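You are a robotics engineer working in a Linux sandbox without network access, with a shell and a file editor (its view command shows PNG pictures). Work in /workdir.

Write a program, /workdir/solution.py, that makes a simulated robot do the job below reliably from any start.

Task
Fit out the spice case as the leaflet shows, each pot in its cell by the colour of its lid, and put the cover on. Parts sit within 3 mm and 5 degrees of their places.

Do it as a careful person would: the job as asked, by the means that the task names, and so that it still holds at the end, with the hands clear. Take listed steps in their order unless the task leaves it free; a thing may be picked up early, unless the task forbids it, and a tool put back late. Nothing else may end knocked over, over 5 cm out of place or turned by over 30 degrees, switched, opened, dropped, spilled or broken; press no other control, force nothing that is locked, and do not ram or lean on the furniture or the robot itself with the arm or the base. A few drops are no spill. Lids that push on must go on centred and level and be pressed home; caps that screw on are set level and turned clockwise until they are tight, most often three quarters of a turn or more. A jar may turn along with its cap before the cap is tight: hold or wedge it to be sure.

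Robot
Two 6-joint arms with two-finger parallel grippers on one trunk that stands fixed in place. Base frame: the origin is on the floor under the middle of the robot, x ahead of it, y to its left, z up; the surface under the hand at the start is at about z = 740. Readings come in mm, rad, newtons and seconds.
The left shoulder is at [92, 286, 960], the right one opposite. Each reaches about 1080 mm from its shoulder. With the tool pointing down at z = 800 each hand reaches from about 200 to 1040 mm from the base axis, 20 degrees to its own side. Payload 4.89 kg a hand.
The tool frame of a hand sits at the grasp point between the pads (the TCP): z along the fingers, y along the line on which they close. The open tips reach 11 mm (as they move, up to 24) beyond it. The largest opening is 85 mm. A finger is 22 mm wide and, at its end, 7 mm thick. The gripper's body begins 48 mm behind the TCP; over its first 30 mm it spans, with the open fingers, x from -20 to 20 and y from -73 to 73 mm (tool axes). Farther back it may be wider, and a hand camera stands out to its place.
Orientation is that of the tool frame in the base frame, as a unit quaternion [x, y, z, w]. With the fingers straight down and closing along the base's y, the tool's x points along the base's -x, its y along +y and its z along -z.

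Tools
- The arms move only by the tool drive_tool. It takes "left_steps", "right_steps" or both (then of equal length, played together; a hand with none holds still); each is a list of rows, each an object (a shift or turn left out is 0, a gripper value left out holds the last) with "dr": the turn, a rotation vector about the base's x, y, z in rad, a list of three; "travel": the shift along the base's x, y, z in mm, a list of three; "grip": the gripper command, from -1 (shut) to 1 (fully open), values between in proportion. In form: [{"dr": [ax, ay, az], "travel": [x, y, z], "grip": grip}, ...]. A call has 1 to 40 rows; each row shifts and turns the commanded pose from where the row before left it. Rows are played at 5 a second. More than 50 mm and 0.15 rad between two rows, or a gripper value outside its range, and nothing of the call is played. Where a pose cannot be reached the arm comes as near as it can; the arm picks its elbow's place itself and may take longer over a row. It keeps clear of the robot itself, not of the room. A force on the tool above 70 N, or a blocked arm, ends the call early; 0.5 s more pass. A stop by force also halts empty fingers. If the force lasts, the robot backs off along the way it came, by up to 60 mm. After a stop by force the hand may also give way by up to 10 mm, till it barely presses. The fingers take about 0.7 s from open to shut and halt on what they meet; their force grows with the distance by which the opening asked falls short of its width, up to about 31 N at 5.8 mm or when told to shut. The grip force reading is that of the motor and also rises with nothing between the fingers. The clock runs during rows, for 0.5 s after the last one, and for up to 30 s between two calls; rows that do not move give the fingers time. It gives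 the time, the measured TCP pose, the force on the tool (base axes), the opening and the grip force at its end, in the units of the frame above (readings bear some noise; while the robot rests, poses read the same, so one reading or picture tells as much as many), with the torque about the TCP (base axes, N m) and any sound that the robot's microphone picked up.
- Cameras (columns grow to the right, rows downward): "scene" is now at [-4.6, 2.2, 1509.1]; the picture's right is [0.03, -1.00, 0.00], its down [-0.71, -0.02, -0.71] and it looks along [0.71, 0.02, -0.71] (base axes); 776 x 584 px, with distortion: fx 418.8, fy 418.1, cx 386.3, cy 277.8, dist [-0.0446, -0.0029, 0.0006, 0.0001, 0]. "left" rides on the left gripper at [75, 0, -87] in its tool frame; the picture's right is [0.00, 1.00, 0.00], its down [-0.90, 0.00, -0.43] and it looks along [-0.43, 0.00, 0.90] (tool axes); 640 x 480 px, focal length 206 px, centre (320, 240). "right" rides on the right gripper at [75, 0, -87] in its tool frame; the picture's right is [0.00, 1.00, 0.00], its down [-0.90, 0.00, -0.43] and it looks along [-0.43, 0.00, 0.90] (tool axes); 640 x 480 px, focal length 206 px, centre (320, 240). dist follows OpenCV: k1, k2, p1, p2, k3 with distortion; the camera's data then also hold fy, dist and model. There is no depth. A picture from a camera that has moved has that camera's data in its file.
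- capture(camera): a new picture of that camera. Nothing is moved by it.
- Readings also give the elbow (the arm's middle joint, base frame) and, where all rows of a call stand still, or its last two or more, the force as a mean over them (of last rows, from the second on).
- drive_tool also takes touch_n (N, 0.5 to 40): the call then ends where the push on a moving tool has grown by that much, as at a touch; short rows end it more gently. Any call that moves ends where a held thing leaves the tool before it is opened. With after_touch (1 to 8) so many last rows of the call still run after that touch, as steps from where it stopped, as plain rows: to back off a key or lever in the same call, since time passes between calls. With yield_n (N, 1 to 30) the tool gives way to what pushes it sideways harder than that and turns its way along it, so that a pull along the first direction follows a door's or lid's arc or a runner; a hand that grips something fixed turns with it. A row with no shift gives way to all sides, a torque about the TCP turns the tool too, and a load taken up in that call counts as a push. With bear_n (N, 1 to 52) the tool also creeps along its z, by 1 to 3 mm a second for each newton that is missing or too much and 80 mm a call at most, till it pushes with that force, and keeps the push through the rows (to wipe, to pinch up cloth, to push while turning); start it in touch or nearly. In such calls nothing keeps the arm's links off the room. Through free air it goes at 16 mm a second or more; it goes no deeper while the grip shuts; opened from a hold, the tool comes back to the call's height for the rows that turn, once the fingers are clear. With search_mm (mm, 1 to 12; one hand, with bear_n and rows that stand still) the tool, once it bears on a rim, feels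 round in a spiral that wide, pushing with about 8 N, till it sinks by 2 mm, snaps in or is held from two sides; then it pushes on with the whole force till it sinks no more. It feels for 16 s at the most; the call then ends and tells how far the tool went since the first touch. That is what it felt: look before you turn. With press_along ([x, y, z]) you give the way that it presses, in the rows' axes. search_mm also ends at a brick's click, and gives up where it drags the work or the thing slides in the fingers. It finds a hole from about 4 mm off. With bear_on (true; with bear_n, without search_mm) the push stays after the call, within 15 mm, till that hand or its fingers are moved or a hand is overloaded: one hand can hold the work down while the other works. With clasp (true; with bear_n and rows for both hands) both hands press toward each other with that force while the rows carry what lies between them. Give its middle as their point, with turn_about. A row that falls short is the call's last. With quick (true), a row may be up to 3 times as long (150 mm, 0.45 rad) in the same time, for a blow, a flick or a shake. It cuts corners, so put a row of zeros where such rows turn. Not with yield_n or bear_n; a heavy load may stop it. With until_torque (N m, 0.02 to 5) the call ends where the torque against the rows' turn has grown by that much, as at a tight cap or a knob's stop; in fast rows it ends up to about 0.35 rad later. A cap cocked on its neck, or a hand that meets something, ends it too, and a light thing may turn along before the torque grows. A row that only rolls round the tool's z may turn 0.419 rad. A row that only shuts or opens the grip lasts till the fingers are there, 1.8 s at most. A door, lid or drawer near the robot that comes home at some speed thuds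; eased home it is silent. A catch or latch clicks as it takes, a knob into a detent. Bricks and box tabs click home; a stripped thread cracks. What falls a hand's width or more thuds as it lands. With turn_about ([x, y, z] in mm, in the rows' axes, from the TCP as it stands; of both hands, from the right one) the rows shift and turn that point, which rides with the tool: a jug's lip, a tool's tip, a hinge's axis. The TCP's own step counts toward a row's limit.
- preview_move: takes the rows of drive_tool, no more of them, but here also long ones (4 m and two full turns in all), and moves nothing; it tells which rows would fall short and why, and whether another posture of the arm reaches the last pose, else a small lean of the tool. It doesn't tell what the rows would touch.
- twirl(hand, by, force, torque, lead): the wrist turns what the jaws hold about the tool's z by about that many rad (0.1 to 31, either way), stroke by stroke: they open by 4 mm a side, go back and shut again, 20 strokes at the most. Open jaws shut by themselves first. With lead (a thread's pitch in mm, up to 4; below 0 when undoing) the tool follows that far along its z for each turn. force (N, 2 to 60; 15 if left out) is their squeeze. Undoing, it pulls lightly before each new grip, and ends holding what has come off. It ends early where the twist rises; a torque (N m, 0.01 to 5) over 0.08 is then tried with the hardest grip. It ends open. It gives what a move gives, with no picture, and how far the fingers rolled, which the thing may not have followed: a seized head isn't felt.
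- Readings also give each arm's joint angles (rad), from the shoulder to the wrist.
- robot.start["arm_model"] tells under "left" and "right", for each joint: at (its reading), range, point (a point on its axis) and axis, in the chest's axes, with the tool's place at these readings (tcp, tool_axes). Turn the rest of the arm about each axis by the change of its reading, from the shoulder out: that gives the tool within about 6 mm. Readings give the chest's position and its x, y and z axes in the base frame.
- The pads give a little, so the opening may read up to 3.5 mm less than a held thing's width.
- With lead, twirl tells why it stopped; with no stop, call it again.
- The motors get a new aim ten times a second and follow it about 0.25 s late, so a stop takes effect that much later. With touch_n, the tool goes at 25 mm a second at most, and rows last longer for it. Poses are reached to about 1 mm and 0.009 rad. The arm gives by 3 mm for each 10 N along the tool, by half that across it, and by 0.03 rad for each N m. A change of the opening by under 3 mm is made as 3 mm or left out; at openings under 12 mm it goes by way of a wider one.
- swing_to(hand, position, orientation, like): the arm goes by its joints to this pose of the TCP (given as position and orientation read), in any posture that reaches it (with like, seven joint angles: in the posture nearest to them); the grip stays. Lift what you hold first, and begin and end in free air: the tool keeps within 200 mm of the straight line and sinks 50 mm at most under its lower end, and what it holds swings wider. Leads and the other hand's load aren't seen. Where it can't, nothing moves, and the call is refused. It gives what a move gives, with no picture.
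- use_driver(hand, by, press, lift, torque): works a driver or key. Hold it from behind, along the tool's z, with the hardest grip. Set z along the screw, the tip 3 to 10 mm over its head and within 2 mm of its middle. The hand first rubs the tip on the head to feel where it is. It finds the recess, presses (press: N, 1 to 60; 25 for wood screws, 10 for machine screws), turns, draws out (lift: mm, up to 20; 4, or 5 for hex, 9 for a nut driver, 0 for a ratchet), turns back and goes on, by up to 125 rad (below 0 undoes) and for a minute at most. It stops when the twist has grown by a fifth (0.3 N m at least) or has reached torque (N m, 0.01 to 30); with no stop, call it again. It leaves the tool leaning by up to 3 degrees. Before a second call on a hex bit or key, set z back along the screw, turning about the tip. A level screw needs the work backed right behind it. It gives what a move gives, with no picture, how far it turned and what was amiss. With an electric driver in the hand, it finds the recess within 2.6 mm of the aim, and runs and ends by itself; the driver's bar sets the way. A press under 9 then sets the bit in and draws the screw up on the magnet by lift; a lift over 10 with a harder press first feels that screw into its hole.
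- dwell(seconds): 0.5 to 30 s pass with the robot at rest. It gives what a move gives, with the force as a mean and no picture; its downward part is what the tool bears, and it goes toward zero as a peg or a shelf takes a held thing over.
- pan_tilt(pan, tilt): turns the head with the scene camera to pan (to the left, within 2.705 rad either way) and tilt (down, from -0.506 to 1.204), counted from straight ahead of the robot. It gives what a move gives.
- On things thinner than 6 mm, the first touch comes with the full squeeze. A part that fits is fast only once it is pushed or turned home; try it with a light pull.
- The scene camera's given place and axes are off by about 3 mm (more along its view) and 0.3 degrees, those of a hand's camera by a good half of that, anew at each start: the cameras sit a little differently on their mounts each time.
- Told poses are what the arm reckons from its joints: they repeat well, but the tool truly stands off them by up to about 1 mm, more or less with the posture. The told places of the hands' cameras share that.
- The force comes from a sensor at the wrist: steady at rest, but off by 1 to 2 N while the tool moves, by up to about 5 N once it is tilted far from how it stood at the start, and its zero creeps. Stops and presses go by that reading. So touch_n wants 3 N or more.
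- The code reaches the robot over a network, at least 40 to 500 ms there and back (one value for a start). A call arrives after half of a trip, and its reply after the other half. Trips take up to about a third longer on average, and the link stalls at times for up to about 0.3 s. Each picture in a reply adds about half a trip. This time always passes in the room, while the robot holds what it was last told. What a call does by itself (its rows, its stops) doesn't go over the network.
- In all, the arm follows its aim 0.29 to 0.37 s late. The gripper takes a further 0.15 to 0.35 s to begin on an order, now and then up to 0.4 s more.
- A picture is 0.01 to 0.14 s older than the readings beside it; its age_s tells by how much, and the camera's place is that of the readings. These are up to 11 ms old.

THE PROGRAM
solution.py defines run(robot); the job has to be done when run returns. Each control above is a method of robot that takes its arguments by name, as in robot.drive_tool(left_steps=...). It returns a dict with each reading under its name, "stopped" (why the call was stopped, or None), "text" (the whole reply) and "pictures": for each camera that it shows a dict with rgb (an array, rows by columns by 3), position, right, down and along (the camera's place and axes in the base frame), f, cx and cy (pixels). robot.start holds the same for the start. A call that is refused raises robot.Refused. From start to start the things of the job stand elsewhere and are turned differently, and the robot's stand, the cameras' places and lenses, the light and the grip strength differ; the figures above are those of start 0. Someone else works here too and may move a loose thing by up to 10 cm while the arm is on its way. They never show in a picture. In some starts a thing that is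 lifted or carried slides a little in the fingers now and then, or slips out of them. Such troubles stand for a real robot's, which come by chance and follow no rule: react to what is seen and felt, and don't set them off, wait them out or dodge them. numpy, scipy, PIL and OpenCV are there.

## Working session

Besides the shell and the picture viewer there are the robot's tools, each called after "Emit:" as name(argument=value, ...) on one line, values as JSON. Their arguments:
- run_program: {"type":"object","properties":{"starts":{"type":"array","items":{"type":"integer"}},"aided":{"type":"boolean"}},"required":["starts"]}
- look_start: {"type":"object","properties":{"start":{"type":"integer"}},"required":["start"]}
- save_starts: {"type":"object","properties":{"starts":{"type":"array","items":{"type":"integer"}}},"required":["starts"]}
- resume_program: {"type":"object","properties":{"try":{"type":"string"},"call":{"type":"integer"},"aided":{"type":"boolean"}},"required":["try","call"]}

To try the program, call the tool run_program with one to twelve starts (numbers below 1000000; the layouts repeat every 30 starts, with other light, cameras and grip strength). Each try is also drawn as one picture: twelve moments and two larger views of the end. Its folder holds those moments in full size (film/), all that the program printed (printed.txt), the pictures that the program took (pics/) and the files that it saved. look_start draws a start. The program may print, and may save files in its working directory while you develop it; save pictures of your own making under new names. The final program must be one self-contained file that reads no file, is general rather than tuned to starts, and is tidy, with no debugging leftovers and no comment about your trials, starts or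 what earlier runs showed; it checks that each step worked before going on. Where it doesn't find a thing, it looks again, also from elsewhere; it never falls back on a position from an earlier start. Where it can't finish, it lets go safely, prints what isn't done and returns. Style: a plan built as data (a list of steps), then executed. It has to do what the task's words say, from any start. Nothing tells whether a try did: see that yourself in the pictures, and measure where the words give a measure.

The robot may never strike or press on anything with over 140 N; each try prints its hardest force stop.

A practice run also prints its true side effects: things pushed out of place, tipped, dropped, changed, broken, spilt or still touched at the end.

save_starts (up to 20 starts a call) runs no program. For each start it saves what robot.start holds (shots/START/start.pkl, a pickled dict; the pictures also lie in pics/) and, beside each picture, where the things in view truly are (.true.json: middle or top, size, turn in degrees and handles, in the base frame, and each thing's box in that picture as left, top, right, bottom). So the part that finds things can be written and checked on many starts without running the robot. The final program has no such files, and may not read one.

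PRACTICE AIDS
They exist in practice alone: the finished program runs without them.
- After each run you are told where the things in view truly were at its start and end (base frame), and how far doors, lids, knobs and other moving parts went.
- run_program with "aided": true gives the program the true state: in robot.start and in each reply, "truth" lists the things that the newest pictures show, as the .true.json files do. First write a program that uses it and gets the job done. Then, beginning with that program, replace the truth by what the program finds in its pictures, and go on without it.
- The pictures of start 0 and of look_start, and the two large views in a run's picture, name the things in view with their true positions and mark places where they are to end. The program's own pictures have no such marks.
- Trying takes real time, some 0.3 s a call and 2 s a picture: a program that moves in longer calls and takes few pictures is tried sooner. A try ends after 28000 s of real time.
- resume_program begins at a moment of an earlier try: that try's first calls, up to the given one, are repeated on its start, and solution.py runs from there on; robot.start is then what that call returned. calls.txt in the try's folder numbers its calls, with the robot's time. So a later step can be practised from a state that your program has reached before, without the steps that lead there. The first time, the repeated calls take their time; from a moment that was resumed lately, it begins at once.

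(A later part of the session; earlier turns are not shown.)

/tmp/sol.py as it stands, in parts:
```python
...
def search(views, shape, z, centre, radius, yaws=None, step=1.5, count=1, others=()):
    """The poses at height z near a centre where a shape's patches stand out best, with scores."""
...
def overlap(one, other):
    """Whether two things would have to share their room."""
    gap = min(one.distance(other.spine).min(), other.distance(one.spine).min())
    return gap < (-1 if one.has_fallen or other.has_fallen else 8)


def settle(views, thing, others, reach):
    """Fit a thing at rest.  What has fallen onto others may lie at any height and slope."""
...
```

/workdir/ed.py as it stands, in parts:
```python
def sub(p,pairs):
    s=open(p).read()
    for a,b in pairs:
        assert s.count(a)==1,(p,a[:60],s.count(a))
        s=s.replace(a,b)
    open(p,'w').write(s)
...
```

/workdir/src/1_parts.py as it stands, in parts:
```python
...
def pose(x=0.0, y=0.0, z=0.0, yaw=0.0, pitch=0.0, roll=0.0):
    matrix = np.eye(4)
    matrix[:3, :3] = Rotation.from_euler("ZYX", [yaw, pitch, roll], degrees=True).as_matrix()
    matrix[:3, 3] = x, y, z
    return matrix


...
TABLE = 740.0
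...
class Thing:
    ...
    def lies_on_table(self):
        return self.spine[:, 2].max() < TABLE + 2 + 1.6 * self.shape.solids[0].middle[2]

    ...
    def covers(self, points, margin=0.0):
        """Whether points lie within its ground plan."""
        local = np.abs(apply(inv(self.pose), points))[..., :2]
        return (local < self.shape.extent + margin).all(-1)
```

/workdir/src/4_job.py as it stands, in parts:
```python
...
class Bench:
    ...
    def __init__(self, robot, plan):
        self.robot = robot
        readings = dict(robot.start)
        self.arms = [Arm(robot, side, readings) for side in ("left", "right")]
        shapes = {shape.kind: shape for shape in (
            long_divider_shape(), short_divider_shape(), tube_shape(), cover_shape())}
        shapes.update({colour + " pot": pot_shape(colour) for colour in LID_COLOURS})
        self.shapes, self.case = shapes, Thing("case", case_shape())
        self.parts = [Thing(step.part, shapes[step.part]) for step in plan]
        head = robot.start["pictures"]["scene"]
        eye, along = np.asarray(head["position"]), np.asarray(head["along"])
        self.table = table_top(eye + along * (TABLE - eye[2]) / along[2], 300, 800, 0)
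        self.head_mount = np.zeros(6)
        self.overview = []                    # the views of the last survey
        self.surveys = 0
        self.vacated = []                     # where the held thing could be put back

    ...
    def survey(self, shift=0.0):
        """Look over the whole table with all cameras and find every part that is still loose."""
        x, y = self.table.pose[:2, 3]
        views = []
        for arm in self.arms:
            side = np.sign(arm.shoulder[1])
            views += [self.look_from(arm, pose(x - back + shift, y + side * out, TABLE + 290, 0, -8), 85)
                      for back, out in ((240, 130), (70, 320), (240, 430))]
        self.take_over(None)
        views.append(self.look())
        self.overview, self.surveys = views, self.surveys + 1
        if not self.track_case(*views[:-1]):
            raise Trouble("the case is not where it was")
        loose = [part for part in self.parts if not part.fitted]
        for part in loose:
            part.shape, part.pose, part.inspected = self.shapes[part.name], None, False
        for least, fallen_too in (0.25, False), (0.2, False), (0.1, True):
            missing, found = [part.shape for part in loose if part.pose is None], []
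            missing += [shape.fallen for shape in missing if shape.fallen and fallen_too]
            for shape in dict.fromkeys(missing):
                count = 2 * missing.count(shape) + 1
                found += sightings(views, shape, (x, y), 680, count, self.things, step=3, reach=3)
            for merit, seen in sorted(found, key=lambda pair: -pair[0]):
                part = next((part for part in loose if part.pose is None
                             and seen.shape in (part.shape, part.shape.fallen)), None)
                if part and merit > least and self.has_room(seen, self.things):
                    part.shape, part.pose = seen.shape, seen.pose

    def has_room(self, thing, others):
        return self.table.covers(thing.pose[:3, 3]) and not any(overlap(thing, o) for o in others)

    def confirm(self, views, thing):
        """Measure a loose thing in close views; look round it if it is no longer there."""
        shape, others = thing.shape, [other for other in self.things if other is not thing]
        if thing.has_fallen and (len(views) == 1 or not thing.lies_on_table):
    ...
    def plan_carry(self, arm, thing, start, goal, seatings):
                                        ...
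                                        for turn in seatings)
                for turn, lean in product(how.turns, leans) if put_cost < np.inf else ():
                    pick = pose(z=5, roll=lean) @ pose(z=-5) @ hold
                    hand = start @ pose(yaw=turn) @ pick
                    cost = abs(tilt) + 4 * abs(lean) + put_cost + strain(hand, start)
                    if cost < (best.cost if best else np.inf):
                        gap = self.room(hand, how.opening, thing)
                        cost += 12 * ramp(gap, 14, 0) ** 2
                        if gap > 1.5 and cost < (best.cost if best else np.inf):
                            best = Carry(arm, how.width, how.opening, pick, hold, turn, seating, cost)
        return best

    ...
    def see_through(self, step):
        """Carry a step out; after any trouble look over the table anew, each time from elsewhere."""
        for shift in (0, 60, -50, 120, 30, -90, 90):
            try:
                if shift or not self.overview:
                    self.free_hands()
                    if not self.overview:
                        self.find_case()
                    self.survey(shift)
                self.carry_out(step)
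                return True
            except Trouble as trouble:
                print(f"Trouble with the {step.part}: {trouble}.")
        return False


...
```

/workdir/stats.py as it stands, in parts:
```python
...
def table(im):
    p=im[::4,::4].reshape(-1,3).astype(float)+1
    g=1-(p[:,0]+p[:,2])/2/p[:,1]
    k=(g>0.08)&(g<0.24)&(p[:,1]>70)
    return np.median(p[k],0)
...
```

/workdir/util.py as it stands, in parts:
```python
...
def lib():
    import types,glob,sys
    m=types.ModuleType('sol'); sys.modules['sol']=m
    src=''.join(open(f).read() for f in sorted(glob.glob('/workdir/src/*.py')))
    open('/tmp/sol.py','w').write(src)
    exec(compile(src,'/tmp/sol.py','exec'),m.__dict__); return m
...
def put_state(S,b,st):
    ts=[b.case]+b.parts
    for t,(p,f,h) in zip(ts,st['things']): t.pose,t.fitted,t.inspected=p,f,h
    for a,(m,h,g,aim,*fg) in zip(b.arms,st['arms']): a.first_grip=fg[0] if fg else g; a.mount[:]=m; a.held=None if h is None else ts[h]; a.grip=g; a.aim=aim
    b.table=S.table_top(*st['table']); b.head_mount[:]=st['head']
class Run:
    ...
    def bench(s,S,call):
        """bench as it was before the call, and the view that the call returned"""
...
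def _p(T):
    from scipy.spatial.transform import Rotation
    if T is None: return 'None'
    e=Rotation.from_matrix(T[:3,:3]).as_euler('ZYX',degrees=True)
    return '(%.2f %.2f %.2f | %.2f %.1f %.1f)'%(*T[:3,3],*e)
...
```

```bash
cd /workdir && cat debug.py test.py build.sh sum.py util.py ed.py; cat t4.py; ls
```

```text
# ======== development logging, not part of the program
import pickle as _pk, time as _tm
np.set_printoptions(precision=2, suppress=True, linewidth=200)
def _p(T):
    if T is None: return 'None'
    e=Rotation.from_matrix(T[:3,:3]).as_euler('ZYX',degrees=True)
    return '(%.2f %.2f %.2f | %.2f %.1f %.1f)'%(*T[:3,3],*e)
_S={'n':0,'pic':0,'clock':0,'log':[],'sup':0}
def _log(*a): print('[c%d p%d t%.0f]'%(_S['n'],_S['pic'],_S['clock']),*a,flush=True)
def _state(b):
    ts=[b.case]+b.parts
    return dict(things=[(None if t.pose is None else t.pose.copy(),t.fitted,t.inspected) for t in ts],
        arms=[(a.mount.copy(),ts.index(a.held) if a.held else None,a.grip,a.aim,a.first_grip) for a in b.arms],
        table=(b.table.pose[:2,3],*(2*b.table.shape.solids[0].half[:2]),yaw_of(b.table.pose)),head=b.head_mount.copy())
class _Rec:
    def __init__(s,r): s.r=r; s.start=r.start; s.Refused=r.Refused; _S['log'].append(('start',{},s.strip(r.start)))
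    def strip(s,d):
        d=dict(d); d['pictures']={k:{a:b for a,b in v.items() if a!='rgb'} for k,v in d['pictures'].items()}; return d
    def __getattr__(s,n):
        def f(**kw):
            st=_state(_S['bench']) if 'bench' in _S else None
            r=getattr(s.r,n)(**kw); _S['n']+=1; _S['pic']+=len(r['pictures']); _S['clock']=r.get('clock',_S['clock'])
            _S['log'].append((n,kw,s.strip(r),st))
            extra=[l for l in r['text'].split('\n') if not l.startswith(('left','right','chest','head','clock','taken')) and 'as was asked' not in l]
            if extra: _log('TEXT',extra)
            for t in (r.get('truth') or []) if n=='capture' else []:
                c=np.array(t.get('centre',t.get('middle',[0,0,0]))); k=_S.setdefault('tr',{}).setdefault(t['name'],[])
                b=_S.get('bench')
                mine=[x for x in (b.things if b else []) if x.shape.kind.split()[-1] in t['name']]
                if any(norm((apply(x.pose,(0,0,t['size'][2]/2))-c))<4 for x in mine) and k: continue
                if not any(norm(c-o)<4 for o in k):
                    if k and ('divider' not in t['name'] or len(k)>2): _log('      TRUTH',t['name'],c,t.get('yaw'),'tilt',t.get('tilt'))
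                    k.append(c)
            return r
        return f
def _wrap(owner,name,show):
    g=owner if isinstance(owner,dict) else None
    if not (name in g if g else hasattr(owner,name)): return
    f=g[name] if g else getattr(owner,name)
    def w(*a,**k):
        gen=show(*a,**k); next(gen)
        try: r=f(*a,**k)
        except Trouble as e:
            _log('  !',name,e,'sup %.2f'%_S['sup']); raise
        try: gen.send(r)
        except StopIteration: pass
        return r
    if g: g[name]=w
    else: setattr(owner,name,w)
def _on(owner):
    def d(f): _wrap(owner,f.__name__[1:],f)
    return d
@_on(globals())
def _fit(views,thing,*a,**k):
    r=yield; _S['sup']=r; _S['fitted']=thing.pose
    if 'hook' in _S: _S['hook'](views,thing,r)
@_on(globals())
def _sightings(*a,**k):
    r=yield; _S['merit']=[round(float(m),2) for m,_ in r]
    if len(a[0])>4: _S.setdefault('sv',{})[a[1]]=_S['merit']
@_on(globals())
def _slot_darkness(v,p):
    r=yield; _log('slots %.3f yaw %.0f sup %.2f'%(r,yaw_of(p),_S['sup']))
@_on(globals())
def _step_evidence(*a):
    r=yield; _log('  step evidence %.2f'%r)
@_on(Bench)
def _find_case(s,*a):
    _S['bench']=s
    yield; _log('case',_p(s.case.pose),'table',_p(s.table.pose),s.table.shape.solids[0].half[:2],'mounts',[(a.mount*[1,1,1,1e3,1e3,1e3]) for a in s.arms],s.head_mount[:3])
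@_on(Bench)
def _survey(s,*a):
    t=_tm.process_time(); yield; _log('survey cpu %.1f'%(_tm.process_time()-t))
    for p in s.parts:
        if not p.fitted: _log('   ','FALLEN'*p.has_fallen,p.name,_p(p.pose),_S['sv'].get(p.shape))
@_on(Bench)
def _carry_out(s,step):
    _log('STEP',step.part,_p(step.place)); yield
@_on(Bench)
def _confirm(s,v,t):
    b=t.pose; yield; _log('  confirm',t.name,_p(t.pose),'moved',_p(inv(b)@t.pose),_S['merit'])
@_on(Bench)
def _pick_up(s,t,c):
    _log('  pick',c.arm.side,'cost %.1f'%c.cost,_p(c.pick),c.turn,c.seating); r=yield; _log('  picked',r,c.arm.opening,c.arm.readings[c.arm.side+'_grip_force'])
@_on(Bench)
def _measure_held(s,arm,*a):
    b=arm.grip; L=[]; _S['hook']=lambda v,t,r: L.append(r); yield; del _S['hook']; _log('  held change',_p(inv(b)@arm.grip),'sup %.2f %.2f'%(L[0],max(L)),arm.opening,'at',_p(arm.held.pose))
@_on(Bench)
def _track_case(s,*a):
    b=s.case.pose; r=yield; _log('  case change',_p(inv(b)@s.case.pose),'sup %.2f'%_S['sup'],r)
@_on(Bench)
def _line_up(s,arm,t):
    n=_S['n']; yield; _log('  lined',_S['n']-n,_p(inv(t)@arm.held.pose),arm.force,arm.moment)
@_on(Bench)
def _lower(s,arm,g,*a,**k):
    r=yield; _log('  lowered',a,_p(inv(g)@arm.held.pose),arm.force@g[:3,:3],arm.moment@g[:3,:3])
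@_on(Bench)
def _feel_in(s,arm,g):
    n=_S['n']; f,m=arm.force,arm.moment; r=yield
    if _S['n']>n: _log('  felt',sum(x[0]!='capture' for x in _S['log'][n+1:]),r,_S.pop('sw',''),_p(inv(g)@arm.held.pose),' '.join('%.1f/%.2f'%((np.array(x[2][arm.side+'_wrist_force'])-f)[2],(np.array(x[2][arm.side+'_moment'])-m)@g[:3,1]) for x in _S['log'][n+1:] if x[0]!='capture'))
@_on(Bench)
def _set_down(s,arm,spot):
    _log('  set down',_p(spot)); yield
@_on(Bench)
def _check_seat(s,v,t,place):
    n=_S['n']; r=yield; _log('  seat',t.name,r,_p(inv(s.case.pose@place)@_S['fitted']),'sup %.2f'%_S['sup'],'looks',(_S['n']-n+1)//2)
@_on(Bench)
def _measure_swing(s,arm):
    r=yield; _S['sw']=_S.get('sw','')+'<%+.1f>'%r
@_on(Bench)
def _square_up(s,arm,l):
    b=arm.grip; yield; _log('  squared',_p(inv(b)@arm.grip))
_run=run
def run(robot):
    t=_tm.time()
    try: _run(_Rec(robot))
    finally:
        _pk.dump(_S['log'],open('calls.pkl','wb')); _log('END real %.0f cpu %.0f'%(_tm.time()-t,_tm.process_time())); print(' '*3000)

_see=Bench.see_through; _k=[-1]
def _see_through(s,step):
    _k[0]+=1
    if _k[0] in (0,6,16,18,19): _see(s,step)
    return True
Bench.see_through=_see_through
_todrop=['long divider','red pot','grey pot','tube']
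_put=Bench.put_in
def _put_in(s,arm,place):
    t=arm.held
    if t.name in _todrop:
        _todrop.remove(t.name)
        spot=s.free_spots(t)[0]
        spot=min((spot@pose(yaw=a) for a in (0,180)),key=lambda p:abs(arm.posture(p@inv(arm.grip))[2]))
        s.bring_over(arm,spot)
        if t.name!='tube': arm.move(arm.aim@pose(roll=25 if 'div' in t.name else 35),settle=2)
        arm.held=None; t.pose=None; arm.set_opening(70); _log('TEXT test drop at',_p(spot)); s.robot.dwell(seconds=1)
        raise Trouble('test drop')
    return _put(s,arm,place)
Bench.put_in=_put_in
#!/bin/sh
cd /workdir; cat src/*.py > solution.py; [ "$1" = clean ] || cat debug.py >> solution.py; python3 -c "import runpy; runpy.run_path('solution.py')"
import sys,re,glob
full='-f' in sys.argv
for a in [a for a in sys.argv[1:] if a!='-f']:
  n,_,st=a.partition(':')
  for d in sorted(glob.glob('/workdir/runs/%03d_start%s'%(int(n),st or '*'))):
    print('==',d.split('/')[-1]); cur=None; out=[]
    def flush():
        global cur
        if cur and (full or cur[1]): print(cur[0][:420])
        cur=None
    ok=0
    for l in open(d+'/printed.txt'):
        l=l.rstrip(); m=re.match(r'\[c(\d+) p\d+ t\d+\] +(.*)',l); c,t=(m.group(1),m.group(2)) if m else ('',l)
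        nums=[float(x) for x in re.findall(r'-?\d+\.\d+',t)]
        if not t.strip(): continue
        if t.startswith('STEP'): flush(); cur=['c'+c+' '+t[5:t.index('(')],False]; nl=0
        elif t.startswith('pick ') and cur:
            cur[0]+=' '+t.split()[1][0].upper()
            if abs(nums[5])+abs(nums[6])>0: cur[0]+='(tilt %.0f,%.0f)'%(nums[5],nums[6])
        elif t.startswith('picked False') and cur: cur[0]+=' MOVED'; cur[1]=True
        elif t.startswith('set down') and cur: cur[0]+=' relay'
        elif t.startswith('felt') and cur:
            k,e=t.split()[1:3]
            if e!='(0,': cur[0]+=' catch%s%s'%(k,'-' if '-' in e else '+'); nl+=1; cur[1]|=nl>2
        elif t.startswith('lowered') and cur:
            cur[0]+=' gap%.1f'%nums[2]; cur[1]|=abs(nums[2])>=2
        elif t.startswith('held change') and cur:
            if max(map(abs,nums[:3]))>2.5 or max(map(abs,nums[3:6]))>2: cur[0]+=' c%s held[%.1f %.1f %.1f|%.1f %.1f]'%(c,*nums[:5]); cur[1]=True
        elif t.startswith('case change') and cur:
            if max(map(abs,nums[:3]))>2.5 or 'False' in t: cur[0]+=' c%s case[%.1f %.1f|%.1f s%.2f]'%(c,nums[0],nums[1],nums[3],nums[6]); cur[1]=True
        elif t.startswith('seat') and cur:
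            cur[0]+=' seat%s[%.1f %.1f %.1f|%.1f %.1f s%.2f]'%('' if 'True' in t else 'BAD',*nums[:3],*nums[4:7]); cur[1]|='True' not in t or 'looks 1' not in t; ok+='True' in t
        elif t.startswith(('TRUTH','TEXT','END','FALLEN')) or not m or 'None' in t:
            k=cur and [ '   ..',False]; 
            if cur and not t.startswith('END'): cur[1]=cur[1] or len(cur[0])>6
            flush(); print('  c'+c,t[:260], 'seated %d'%ok if t.startswith('END') else '', l[:20] if t.startswith('END') else ''); cur=k
    flush()
import numpy as np, cv2, pickle, json
def load(s): return pickle.load(open(f'/workdir/shots/{s}/start.pkl','rb'))
def project(c,P):
    P=np.asarray(P,float); d=P-np.asarray(c['position'])
    z=d@np.asarray(c['along']); x=d@np.asarray(c['right'])/z; y=d@np.asarray(c['down'])/z
    if c.get('dist') is not None:
        k1,k2,p1,p2,k3=c['dist']; r=x*x+y*y; k=1+k1*r+k2*r*r+k3*r**3
        x,y=x*k+2*p1*x*y+p2*(r+2*x*x), y*k+p1*(r+2*y*y)+2*p2*x*y
    return np.stack([c['cx']+c['f']*x,c['cy']+c.get('fy',c['f'])*y],-1)
def ortho(c,z,x0,x1,y0,y1,res):
    xs=np.arange(x1,x0,-res); ys=np.arange(y1,y0,-res)
    X,Y=np.meshgrid(xs,ys,indexing='ij')
    uv=project(c,np.stack([X,Y,np.full_like(X,z)],-1)).astype(np.float32)
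    return cv2.remap(c['rgb'],uv[...,0],uv[...,1],cv2.INTER_CUBIC)
def truth(s):
    seen={}
    for c in ('scene','left','right'):
        for t in json.load(open(f'/workdir/shots/{s}/pics/000_{c}.true.json'))['things']:
            seen[(t['name'],tuple(t.get('centre',[])))]=t
    return list(seen.values())
def save(p,im): cv2.imwrite(p,im[...,::-1] if im.ndim==3 else im)
def loadpic(p):
    c=json.load(open(p.replace('.png','.json')))
    c={k:(np.array(v) if isinstance(v,list) else v) for k,v in c.items()}
    c['rgb']=cv2.imread(p)[...,::-1].copy(); return c
def plane(c,o,u,v,u0,u1,v0,v1,k=6,gamma=0.65,grid=10):
    """rectify to plane o+a*u+b*v, a to the right, b up; tick marks"""
    A,Bv=np.meshgrid(np.arange(u0,u1,1/k),np.arange(v1,v0,-1/k))
    P=np.asarray(o,float)+A[...,None]*np.asarray(u)+Bv[...,None]*np.asarray(v)
    uv=project(c,P).astype(np.float32)
    im=cv2.remap(c['rgb'],uv[...,0],uv[...,1],cv2.INTER_CUBIC)
    im=(255*(im/255.)**gamma).astype(np.uint8)
    for a in range(int(np.ceil(u0/grid))*grid,int(u1),grid):
        for b in range(int(np.ceil(v0/grid))*grid,int(v1),grid):
            cv2.circle(im,(int((a-u0)*k),int((v1-b)*k)),1,(0,255,255),-1)
        if a%(2*grid)==0: cv2.putText(im,str(a),(int((a-u0)*k)-8,12),0,0.4,(0,0,255),1)
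    for b in range(int(np.ceil(v0/grid))*grid,int(v1),grid): cv2.putText(im,str(b),(0,int((v1-b)*k)+4),0,0.4,(0,0,255),1)
    return im
def ax(d): return np.array([np.cos(np.radians(d)),np.sin(np.radians(d)),0])
Z=np.array([0,0,1.])
def lib():
    import types,glob,sys
    m=types.ModuleType('sol'); sys.modules['sol']=m
    src=''.join(open(f).read() for f in sorted(glob.glob('/workdir/src/*.py')))
    open('/tmp/sol.py','w').write(src)
    exec(compile(src,'/tmp/sol.py','exec'),m.__dict__); return m
def draw(S,view,things,k=2,others=None,label=False):
    im=cv2.resize(np.clip(view.rgb*np.array([140,155,130]),0,255).astype(np.uint8),None,fx=k,fy=k,interpolation=cv2.INTER_CUBIC)
    for t in things:
        if t.pose is None: continue
        P,_,_=S.visible_edges(view,t,things if others is None else others)
        for p in (view.project(P)+0.5)*k-0.5:
            cv2.circle(im,(int(round(p[0])),int(round(p[1]))),0 if k<3 else 1,(255,0,255) if t.shape.kind!='pot' else (0,255,255),-1)
        if label and len(P): cv2.putText(im,t.name[:6],tuple(int(a) for a in view.project(P).mean(0)*k),0,0.35,(255,255,255),1)
    return im

def put_state(S,b,st):
    ts=[b.case]+b.parts
    for t,(p,f,h) in zip(ts,st['things']): t.pose,t.fitted,t.inspected=p,f,h
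    for a,(m,h,g,aim,*fg) in zip(b.arms,st['arms']): a.first_grip=fg[0] if fg else g; a.mount[:]=m; a.held=None if h is None else ts[h]; a.grip=g; a.aim=aim
    b.table=S.table_top(*st['table']); b.head_mount[:]=st['head']
class Run:
    def __init__(s,n):
        import glob
        n,_,st=str(n).partition(':'); s.dir=glob.glob('/workdir/runs/%03d_start%s'%(int(n),st or '*'))[0]; s.L=pickle.load(open(s.dir+'/calls.pkl','rb'))
        files=[f for f in sorted(glob.glob(s.dir+'/pics/*.png'),key=lambda f:int(f.split('/')[-1].split('_')[0])) if '/000_' not in f]
        s.pic=dict(zip([i for i,e in enumerate(s.L) if i and e[2]['pictures']],files))
    def replay(s,b,call):
        for a in b.arms: a.camera_poses=[]
        for e in s.L[1:call]:
            b.arms[0].readings.update(e[2])
            for a in b.arms:
                a.hand=a.read_hand(); p=e[2]['pictures'].get(a.side)
                if p:
                    M=np.eye(4);M[:3]=np.array([p[k] for k in('right','down','along','position')]).T; a.note_camera(M)
    def bench(s,S,call):
        """bench as it was before the call, and the view that the call returned"""
        class R: start=dict(s.L[0][2]); Refused=Exception
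        P=S.build_plan(); P=P if len(s.L[call][3]["things"])>20 else [P[i] for i in (0,6,16,18,19)]; b=S.Bench(R,P); put_state(S,b,s.L[call][3])
        s.replay(b,call)
        for i,a in enumerate(b.arms):
            if a.held and len(s.L[call][3]['arms'][i])<5:
                k=call
                while s.L[k][3]['arms'][i][1] is not None: k-=1
                a.first_grip=s.L[k+1][3]['arms'][i][2]
        if call not in s.pic: return b,None,None
        cam=s.L[call][1]['camera']; arm={'left':b.arms[0],'right':b.arms[1],'scene':None}[cam]
        R.capture=lambda camera: {'pictures':{camera:loadpic(s.pic[call])}}
        return b,arm,b.look(arm)

def _p(T):
    from scipy.spatial.transform import Rotation
    if T is None: return 'None'
    e=Rotation.from_matrix(T[:3,:3]).as_euler('ZYX',degrees=True)
    return '(%.2f %.2f %.2f | %.2f %.1f %.1f)'%(*T[:3,3],*e)
np.set_printoptions(precision=2,suppress=True,linewidth=200)
def sub(p,pairs):
    s=open(p).read()
    for a,b in pairs:
        assert s.count(a)==1,(p,a[:60],s.count(a))
        s=s.replace(a,b)
    open(p,'w').write(s)
def between(p,a,b,new):
    s=open(p).read(); i=s.index(a); j=s.index(b,i) if b else len(s)
    open(p,'w').write(s[:i]+new+s[j:])
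P,V,A,J='src/1_parts.py','src/2_vision.py','src/3_arm.py','src/4_job.py'
import util,sys,numpy as np
S=util.lib()
R=util.Run(sys.argv[1]); ims=[]
for c in sys.argv[2:]:
    c=int(c); b,arm,v=R.bench(S,c)
    if c+1<len(R.L): util.put_state(S,b,R.L[c+1][3])
    ims.append(util.draw(S,v,b.things,k=2)[:800,160:1120] if len(sys.argv)>3 else util.draw(S,v,b.things,k=2))
if len(ims)>2 and len(ims)%2: ims.append(ims[0]*0)
util.save('/tmp/m.png',np.vstack([np.hstack(ims[i:i+2]) for i in range(0,len(ims),2)]))
base_explore.py
build.sh
debug.py
ed.py
mont.py
pics
runs
shots
show.py
solution.py
src
start0
stats.py
sum.py
t1.py
t10.py
t11.py
t12.py
t13.py
t14.py
t15.py
t2.py
t3.py
t4.py
t5.py
t6.py
t7.py
t8.py
t9.py
test.py
util.py
```

```bash
cd /workdir && grep -n '^\[c\(5[5-9]\|6[0-9]\|7[0-9]\) ' runs/015_start2/printed.txt | grep -v ' pot (\|short divider (' | cut -c1-220 | head -40; echo; python3 sum.py 15:4 | grep -v '^   \.\.$' | cut -c1-240 | head -70
```

```text
37:[c65 p26 t160]   case change (-0.12 0.15 -0.35 | 0.08 -0.0 -0.0) sup 0.92 True
38:[c65 p26 t160] survey cpu 38.6
39:[c65 p26 t160]      long divider (728.73 200.24 758.92 | 108.62 0.0 -0.0) [0.07, 0.04]
40:[c65 p26 t160]      long divider (758.83 210.52 759.30 | 108.69 0.0 -0.0) [0.07, 0.04]
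41:[c65 p26 t160]     FALLEN long divider (737.88 38.80 741.60 | -20.30 0.0 0.0) [0.21, 0.13, 0.07, 0.06, 0.06, 0.05, 0.05, 0.04, 0.03]
57:[c65 p26 t160]      tube (445.58 -31.69 752.69 | 87.77 0.0 -0.0) [0.3, 0.15]
58:[c65 p26 t160]      cover (705.04 -415.58 739.83 | 107.36 0.0 -0.0) [0.35]
59:[c65 p26 t160] STEP long divider (0.00 47.50 8.00 | 0.00 0.0 0.0)
60:[c69 p28 t198]   confirm long divider (736.13 38.73 742.19 | -19.95 0.1 -15.9) moved (-1.62 -0.68 0.60 | 0.36 0.1 -15.9) [0.35, 0.33]
61:[c69 p28 t198]   pick right cost -12.6 (-62.00 0.00 24.38 | 0.00 0.0 0.0) 0.0 0.0
62:[c72 p29 t208]   confirm long divider (736.83 36.94 742.62 | -20.39 -0.1 -15.9) moved (1.27 -1.50 0.02 | -0.46 -0.0 0.0) [0.35, 0.33]
63:[c76 p29 t219]   ! pick_up the fingers did not get hold of it sup 0.76
64:[c76 p29 t219]   ! carry_out the fingers did not get hold of it sup 0.76

== 015_start4
c35 long divider  L(tilt -5,0)
  c48 TEXT ['heard: thud']  
  c48 TEXT test drop at (704.32 72.26 740.00 | -90.00 0.0 0.0)  
  c Trouble with the long divider: test drop.  
  c52 TRUTH long divider [721.  69. 758.] -89.0 tilt 0  
c65 long divider  L(tilt 25,0)
  c Trouble with the long divider: the fingers met something on their way.  
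c90 long divider  L(tilt 25,0)
  c Trouble with the long divider: the fingers met something on their way.  
  c115 FALLEN brown pot (525.53 -0.29 785.89 | -8.29 -37.1 2.8) [0.14, 0.13, 0.12, 0.1, 0.09, 0.07]  
c115 long divider  L(tilt 25,0)
  c Trouble with the long divider: the fingers met something on their way.  
c140 long divider  L(tilt 25,0)
  c Trouble with the long divider: the fingers met something on their way.  
c165 long divider  L(tilt 25,0)
  c Trouble with the long divider: the fingers met something on their way.  
c255 red pot  R
  c264 TEXT test drop at (636.32 -43.74 740.00 | 0.00 0.0 0.0)  
  c Trouble with the red pot: test drop.  
  c268 TRUTH paprika pot [662. -81. 761.] -167.0 tilt 90  
  c281 FALLEN red pot (663.22 -79.60 738.81 | -77.19 0.0 0.0) [0.14, 0.11, 0.09, 0.08]  
c281 red pot  L relay gap-0.0
  c300 TRUTH paprika pot [734. 106. 761.] 166.0 tilt 90  
   .. L relay gap-0.1
  c317 TRUTH paprika pot [590. -54. 761.] -61.0 tilt 90  
   .. L(tilt -30,0) relay gap-2.9 R(tilt -5,0) gap-0.1 seat[0.5 0.1 -0.1|-0.0 0.1 s0.75]
c352 grey pot  R
  c361 TEXT ['heard: thud']  
  c361 TEXT test drop at (736.32 92.26 740.00 | 0.00 0.0 0.0)  
  c Trouble with the grey pot: test drop.  
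  c378 FALLEN grey pot (698.48 65.41 739.61 | -99.98 0.0 0.0) [0.13, 0.07, 0.07]  
c430 tube  R
  c442 TEXT ['heard: thud']  
  c442 TEXT test drop at (704.32 128.26 740.00 | -30.00 0.0 0.0)  
  c Trouble with the tube: test drop.  
c480 cover  R gap-0.5 seat[-2.7 -0.0 -1.4|0.2 0.1 s0.82]
  c The case is fitted out and covered.  
  c499 END real 1154 cpu 233 seated 5 [c499 p152 t1178] EN
```

```bash
cd /workdir && python3 t4.py 15:2 67 69 72 && cp /tmp/m.png /tmp/m1.png; grep -n 'TRUTH long' runs/015_start2/printed.txt | head; sed -n '/^\[c65 .*STEP/,/^\[c90 /p' runs/015_start4/printed.txt | cut -c1-200 | head -12;  python3 - <<'E'
import util,numpy as np
R=util.Run('15:4')
for c in range(66,80):
    n,kw,r,st=R.L[c]
    print(c,n,r.get('stopped'),np.round(r['left_position'],1),np.round(r['left_wrist_force'],1),r['left_grip_width'], c in R.pic)
R=util.Run('15:2')
for c in range(72,78):
    n,kw,r,st=R.L[c]
    print(c,n,r.get('stopped'),np.round(r['right_position'],1),np.round(r['right_wrist_force'],1),r['right_grip_width'], c in R.pic)
E
```

```text
36:[c52 p20 t138]       TRUTH long divider [736.  39. 744.] -20.0 tilt 90
66:[c80 p30 t229]       TRUTH long divider [730.  21. 744.] -21.0 tilt 90
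[c65 p26 t146] STEP long divider (0.00 47.50 8.00 | 0.00 0.0 0.0)
[c69 p28 t168]   confirm long divider (720.62 69.40 739.54 | 90.81 0.0 -0.0) moved (-0.02 0.65 1.02 | -0.06 0.0 -0.0) [0.4, 0.11]
[c69 p28 t168]   pick left cost 33.3 (6.76 0.00 39.00 | 0.00 25.0 0.0) 180 180
[c71 p29 t173]   confirm long divider (721.20 69.54 740.09 | -89.20 0.0 -0.0) moved (-0.13 0.58 0.55 | -0.01 0.0 -0.0) [0.49]
[c73 p29 t177]   ! pick_up the fingers met something on their way sup 0.95
[c73 p29 t177]   ! carry_out the fingers met something on their way sup 0.95
Trouble with the long divider: the fingers met something on their way.
[c90 p36 t205]   case change (-0.21 0.29 -0.27 | -0.10 -0.0 0.0) sup 0.91 True
66 drive_tool None [671.   68.4 863.8] [-0.8  0.7 -0.2] 84.8 FalseTraceback (most recent call last):
  File "<stdin>", line 5, in <module>
KeyError: 'left_position'
```

View /tmp/m1.png

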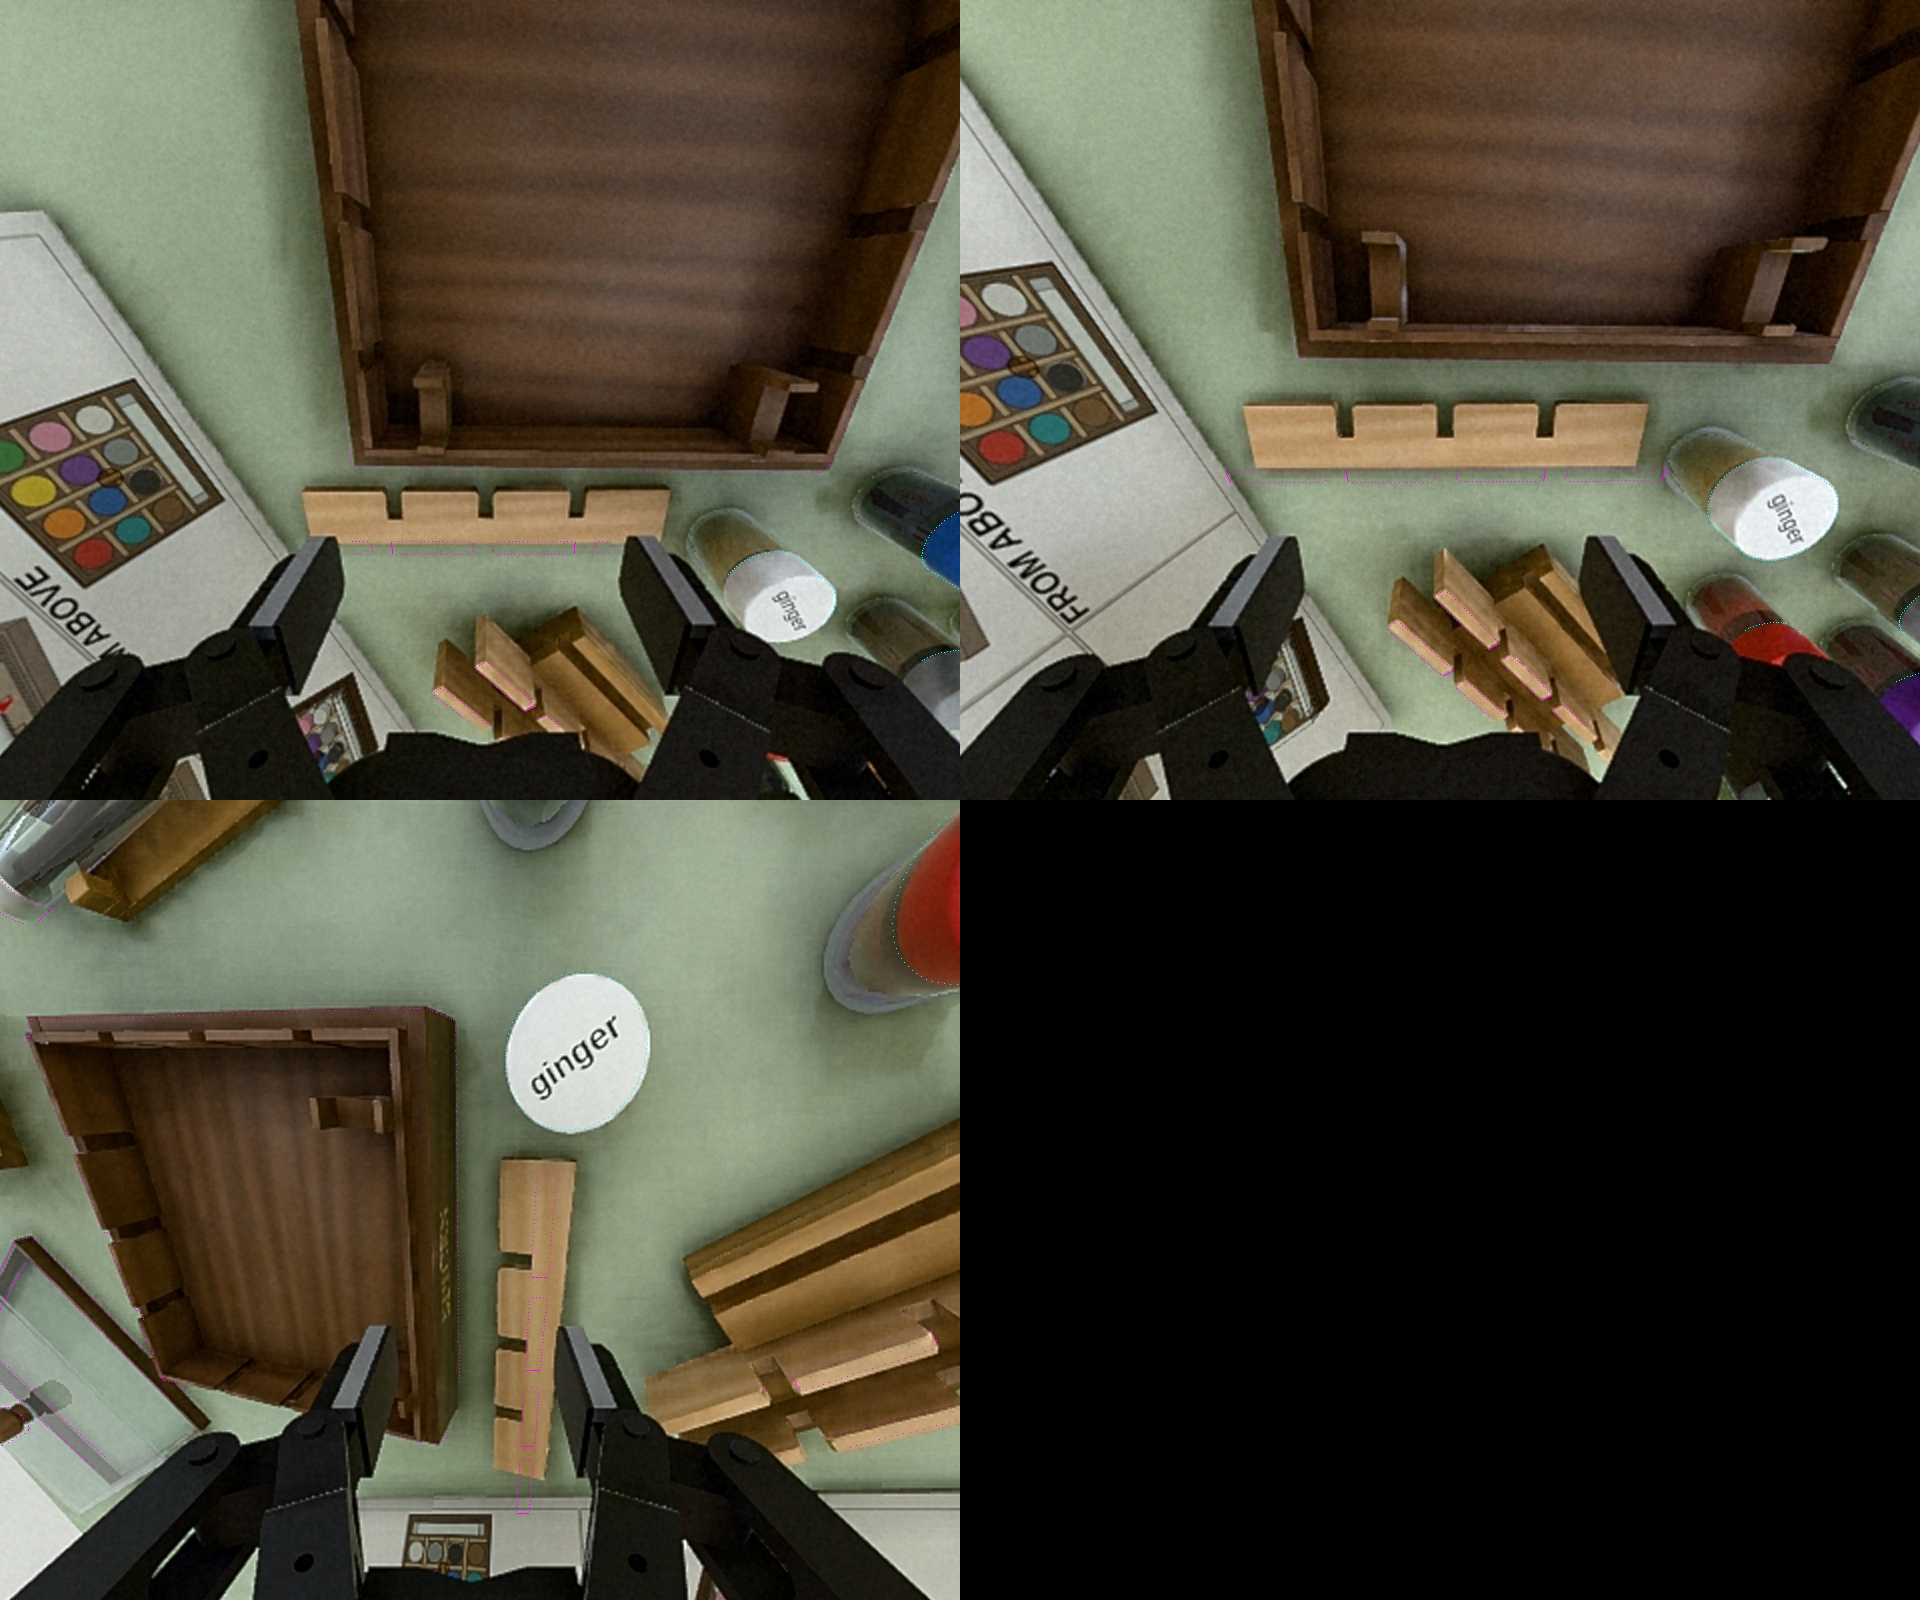

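```bash
cd /workdir && python3 t4.py 15:4 69 71 && python3 -c "
import cv2; a=cv2.imread('/tmp/m.png'); cv2.imwrite('/tmp/m1.png',cv2.resize(a,None,fx=.6,fy=.6,interpolation=cv2.INTER_AREA))";  python3 - <<'E'
import util,numpy as np
R=util.Run('15:4')
for c in range(70,76):
    n,kw,r,st=R.L[c]
    if 'left_position' in r: print(c,n,r.get('stopped'),np.round(r['left_position'],1),np.round(r['left_wrist_force'],1),r['left_moment'],r['left_grip_width'], c in R.pic)
E
```

```text
70 drive_tool None [721.2  63.1 863.8] [ 0.2  1.1 -0.2] [-0.06, 0.08, -0.01] 21.9 False
72 drive_tool None [721.5  63.  838.6] [0.4 0.9 0.9] [-0.12, 0.11, 0.02] 21.9 False
73 drive_tool stopped in row 7 (left hand): the force on the tool changed by as much as was asked; the commanded pose now lies on the row's line, as far along as the tool got [721.5  62.6 819. ] [-0.2  0.7  1.4] [-0.12, 0.12, 0.01] 21.9 False
74 drive_tool None [721.6  62.8 865.2] [ 0.1  1.  -1.1] [0.0, 0.09, -0.03] 21.9 False
75 drive_tool None [331.4 503.7 999.6] [ 0.2 -0.4 -0.3] [0.05, 0.03, 0.01] 21.9 False
```

View /tmp/m1.png

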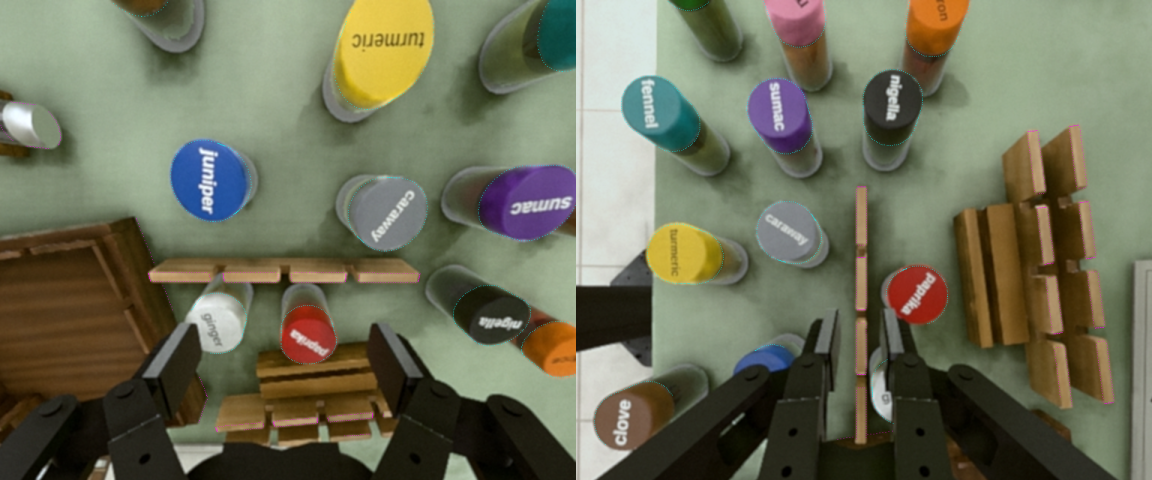

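```bash
cd /workdir && cat t14.py | head -30; cat t10.py; grep -h 'brown pot (' runs/01[2-5]*/printed.txt | grep -v 'confirm\|STEP' | cut -c1-150
```

```text
import util,sys,numpy as np,time,cv2
from util import _p
S=util.lib(); inv=np.linalg.inv
def sv(rn,last,shapes):
    R=util.Run(rn); b,_,_=R.bench(S,last); V=[R.bench(S,c)[2] for c in [c for c in R.pic if c<=last][-7:]]; util.put_state(S,b,R.L[last+1][3])
    for nm,f in shapes:
        sh=b.shapes[nm]; sh=sh.fallen if f else sh; t=time.time(); O=[b.case]
        F=S.sightings(V,sh,b.table.pose[:2,3],680,3 if f else 6,O,3,3)
        print(rn,last,nm,sh.kind,'%.0fs'%(time.time()-t))
        for m,x in [(m,x) for m,x in F if b.has_room(x,O)][:3 if f else 7]: print('    %.2f'%m,_p(x.pose),S.apply(x.pose,(0,0,21 if 'pot' in nm else 4)))
if __name__=='__main__':
  sv('13:2',122,[('long divider',0),('long divider',1),('red pot',1)]); sv('13:4',124,[('long divider',1),('red pot',1)])
import util,sys,numpy as np,time,cv2
from util import _p
S=util.lib(); inv=np.linalg.inv
for a in sys.argv[1:]:
    rn,last=a.rsplit(':',1); last=int(last)
    R=util.Run(rn); b,_,_=R.bench(S,last)
    V=[R.bench(S,c)[2] for c in [c for c in R.pic if c<=last][-7:]]; it=iter(V)
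    b.look_from=lambda *a:next(it); b.look=b.look_from; b.take_over=lambda a:0
    t=time.time(); b.survey(); print(a,time.time()-t)
    for p in b.parts:
        if not p.fitted and (p.pose is None or p.shape.kind!='pot'): print(' ',p.name,_p(p.pose))
    t=time.time(); print([len(b.free_spots(b.parts[i])) for i in (0,7,-1)],time.time()-t)
[c35 p16 t82]     brown pot (597.93 64.38 739.08 | -0.00 -0.0 0.0) [0.39]
[c302 p89 t660]     brown pot (598.00 64.50 739.42 | -0.00 -0.0 0.0) [0.37]
[c627 p173 t1333]     brown pot (597.87 64.19 738.87 | -0.00 -0.0 0.0) [0.4]
[c642 p180 t1376]     brown pot (597.54 64.21 738.85 | -0.00 -0.0 0.0) [0.39, 0.23]
[c657 p187 t1425]     brown pot (597.69 64.79 739.04 | 0.00 0.0 0.0) [0.22]
[c672 p194 t1472]     brown pot (597.95 64.16 739.06 | -0.00 -0.0 0.0) [0.39]
[c687 p201 t1515]     brown pot (597.63 64.11 738.54 | 0.00 0.0 0.0) [0.4, 0.24]
[c702 p208 t1566]     brown pot (597.77 64.66 739.00 | 0.00 0.0 0.0) [0.35]
[c35 p16 t76]     brown pot (691.85 90.02 738.63 | -0.00 -0.0 0.0) [0.33]
[c162 p55 t332]     brown pot (692.04 90.02 738.73 | -0.00 -0.0 0.0) [0.35]
[c426 p130 t832]     brown pot (692.12 90.08 738.66 | -0.00 -0.0 0.0) [0.34]
[c35 p16 t82]      brown pot (429.11 140.92 740.27 | -0.00 -0.0 0.0) [0.32, 0.18]
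[c65 p26 t160]      brown pot (429.18 140.53 740.03 | 0.00 0.0 0.0) [0.28, 0.15]
[c93 p36 t250]      brown pot (429.33 140.78 740.16 | 0.00 -0.0 -0.0) [0.31, 0.2]
[c113 p45 t321]     FALLEN brown pot (432.03 144.11 779.01 | -162.18 -21.3 -1.3) [0.14, 0.13, 0.12, 0.09, 0.09, 0.08]
[c133 p54 t390]      brown pot (429.04 140.76 740.03 | 0.00 0.0 0.0) [0.29, 0.16]
[c153 p63 t459]      brown pot (429.34 140.93 740.53 | 0.00 -0.0 -0.0) [0.32, 0.24]
[c173 p72 t529]      brown pot (429.34 140.56 739.90 | 0.00 0.0 0.0) [0.2, 0.12]
[c204 p82 t628]      brown pot (429.35 140.61 740.23 | -0.00 -0.0 0.0) [0.27, 0.15]
[c246 p95 t751]      brown pot (429.38 140.71 740.31 | 0.00 -0.0 -0.0) [0.3, 0.2]
[c323 p114 t957]      brown pot (429.23 140.66 740.07 | 0.00 0.0 0.0) [0.28, 0.14]
[c404 p135 t1173]      brown pot (429.29 140.70 740.23 | -0.00 -0.0 0.0) [0.27, 0.14]
[c35 p16 t74]      brown pot (556.58 -3.40 738.26 | 0.00 -0.0 -0.0) [0.42, 0.16]
[c65 p26 t146]      brown pot (556.56 -3.36 738.19 | -0.00 0.0 -0.0) [0.31]
[c90 p36 t205]      brown pot (556.59 -3.44 738.13 | 0.00 -0.0 -0.0) [0.43, 0.17]
[c115 p46 t266]     FALLEN brown pot (525.53 -0.29 785.89 | -8.29 -37.1 2.8) [0.14, 0.13, 0.12, 0.1, 0.09, 0.07]
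[c140 p56 t338]      brown pot (556.53 -3.24 738.13 | -0.00 0.0 -0.0) [0.38, 0.13]
[c165 p66 t396]      brown pot (556.32 -3.33 738.16 | -0.00 -0.0 0.0) [0.39, 0.2]
[c190 p76 t462]      brown pot (556.19 -2.85 738.53 | -0.00 0.0 -0.0) [0.3, 0.11]
[c281 p99 t644]      brown pot (556.54 -3.20 738.36 | -0.00 0.0 -0.0) [0.29, 0.12]
[c378 p121 t881]      brown pot (556.39 -3.26 737.91 | -0.00 0.0 -0.0) [0.29, 0.12]
[c459 p142 t1080]      brown pot (556.53 -3.22 738.20 | -0.00 0.0 -0.0) [0.31]
```

```bash
cd /workdir && cat > t16.py <<'E'
import util,sys,numpy as np,time,cv2
from util import _p
S=util.lib()
for rn,last,xy in (('15:4',115,(556.5,-3.3)),('15:2',113,(429.2,140.7)),('15:2',173,(429.2,140.7))):
    R=util.Run(rn); b,_,_=R.bench(S,last); V=[R.bench(S,c)[2] for c in [c for c in R.pic if c<=last][-7:]]; util.put_state(S,b,R.L[last+1][3])
    sh=b.shapes['brown pot']
    for O in ([b.case],[t for t in b.things if t.name!='brown pot']):
        print(rn,last,len(O))
        for sc,pl in S.search(V,sh,740,b.table.pose[:2,3],680,None,3,6,O):
            t=S.Thing('pot',sh,pl); sup=S.settle(V,t,O,3); print('   %.2f %.2f'%(sc,sup),_p(pl)[:16],_p(t.pose)[:22],'<<<' if np.linalg.norm(t.pose[:2,3]-xy)<8 else '')
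E
python3 t16.py
```

```text
15:4 115 1
   0.51 0.15 (853.32 -439.74  (846.89 -441.19 740.37 
   0.33 0.27 (1015.32 -172.74 (1013.48 -173.87 739.5 
   0.28 0.40 (532.32 -1.74 74 (531.47 -2.70 739.99 | 
   0.24 0.34 (1384.32 -295.74 (1391.58 -292.61 740.0 
   0.21 0.14 (616.32 277.26 7 (614.11 274.50 739.99  
   0.21 0.35 (1384.32 -28.74  (1387.99 -29.84 740.01 
15:4 115 20
   0.33 0.27 (1015.32 -172.74 (1013.48 -173.87 739.5 
   0.28 0.40 (532.32 -1.74 74 (531.47 -2.70 739.99 | 
   0.24 0.34 (1384.32 -295.74 (1391.58 -292.61 740.0 
   0.21 0.14 (616.32 277.26 7 (614.11 274.50 739.99  
   0.21 0.35 (1384.32 -28.74  (1387.99 -29.84 740.01 
   0.20 0.18 (835.32 82.26 74 (836.82 82.76 739.88 | 
15:2 113 1
   0.53 0.18 (705.78 -415.81  (701.03 -421.57 740.28 
   0.35 0.32 (900.78 -46.81 7 (900.94 -45.42 739.27  
   0.28 0.23 (1206.78 133.19  (1204.33 139.24 740.01 
   0.28 0.28 (1191.78 103.19  (1187.00 104.63 740.00 
   0.23 0.64 (414.78 136.19 7 (425.38 141.42 739.88  <<<
   0.23 0.21 (690.78 232.19 7 (692.55 232.79 739.70  
15:2 113 20
   0.35 0.32 (900.78 -46.81 7 (900.94 -45.42 739.27  
   0.28 0.23 (1206.78 133.19  (1204.33 139.24 740.01 
   0.28 0.28 (1191.78 103.19  (1187.00 104.63 740.00 
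   0.23 0.64 (414.78 136.19 7 (425.38 141.42 739.88  <<<
   0.23 0.19 (690.78 232.19 7 (692.24 232.61 739.61  
   0.21 0.21 (708.78 169.19 7 (708.43 166.85 739.87  
15:2 173 1
   0.54 0.15 (705.78 -415.81  (703.78 -418.03 740.05 
   0.37 0.56 (429.78 139.19 7 (429.34 140.56 739.90  <<<
   0.36 0.33 (900.78 -46.81 7 (899.56 -45.99 739.25  
   0.28 0.25 (1236.78 130.19  (1237.64 133.97 739.95 
   0.25 0.28 (1188.78 100.19  (1186.23 106.18 739.97 
   0.24 0.19 (687.78 232.19 7 (688.93 234.03 739.70  
15:2 173 20
   0.37 0.56 (429.78 139.19 7 (429.34 140.56 739.90  <<<
   0.36 0.33 (900.78 -46.81 7 (899.56 -45.99 739.25  
   0.28 0.25 (1236.78 130.19  (1237.64 133.97 739.95 
   0.25 0.28 (1188.78 100.19  (1186.23 106.18 739.97 
   0.24 0.19 (687.78 232.19 7 (688.93 234.03 739.70  
   0.23 0.18 (1218.78 97.19 7 (1220.36 96.15 740.03  
```

```bash
cd /workdir && python3 - <<'E'
from ed import *
sub(P,[("TABLE + 2 + 1.6 * self.shape.solids[0].middle[2]","TABLE + 7 + 1.35 * self.shape.solids[0].middle[2]")])
sub(J,[('''    def has_room(self, thing, others):
        return self.table.covers(thing.pose[:3, 3]) and not any(overlap(thing, o) for o in others)
''','''    def has_room(self, thing, others):
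        """Whether a thing can be where it is seen: over the table, not afloat, clear of others."""
        borne = thing.pose[2, 3] < TABLE + 32 or any(o.covers(thing.spine).any() for o in others)
        return (borne and self.table.covers(thing.pose[:3, 3])
                and not any(overlap(thing, other) for other in others))
'''),
("        self.surveys = 0\n",""),
("        self.overview, self.surveys = views, self.surveys + 1\n","        self.overview = views\n"),
("for shift in (0, 60, -50, 120, 30, -90, 90):","for shift in (0, 60, 120, 30, -40, 90, 150):"),
("if gap > 1.5 and cost","if gap > 1.5 + 2 * thing.misses and cost"),
])
E
./build.sh
```

```text
(no output)
```

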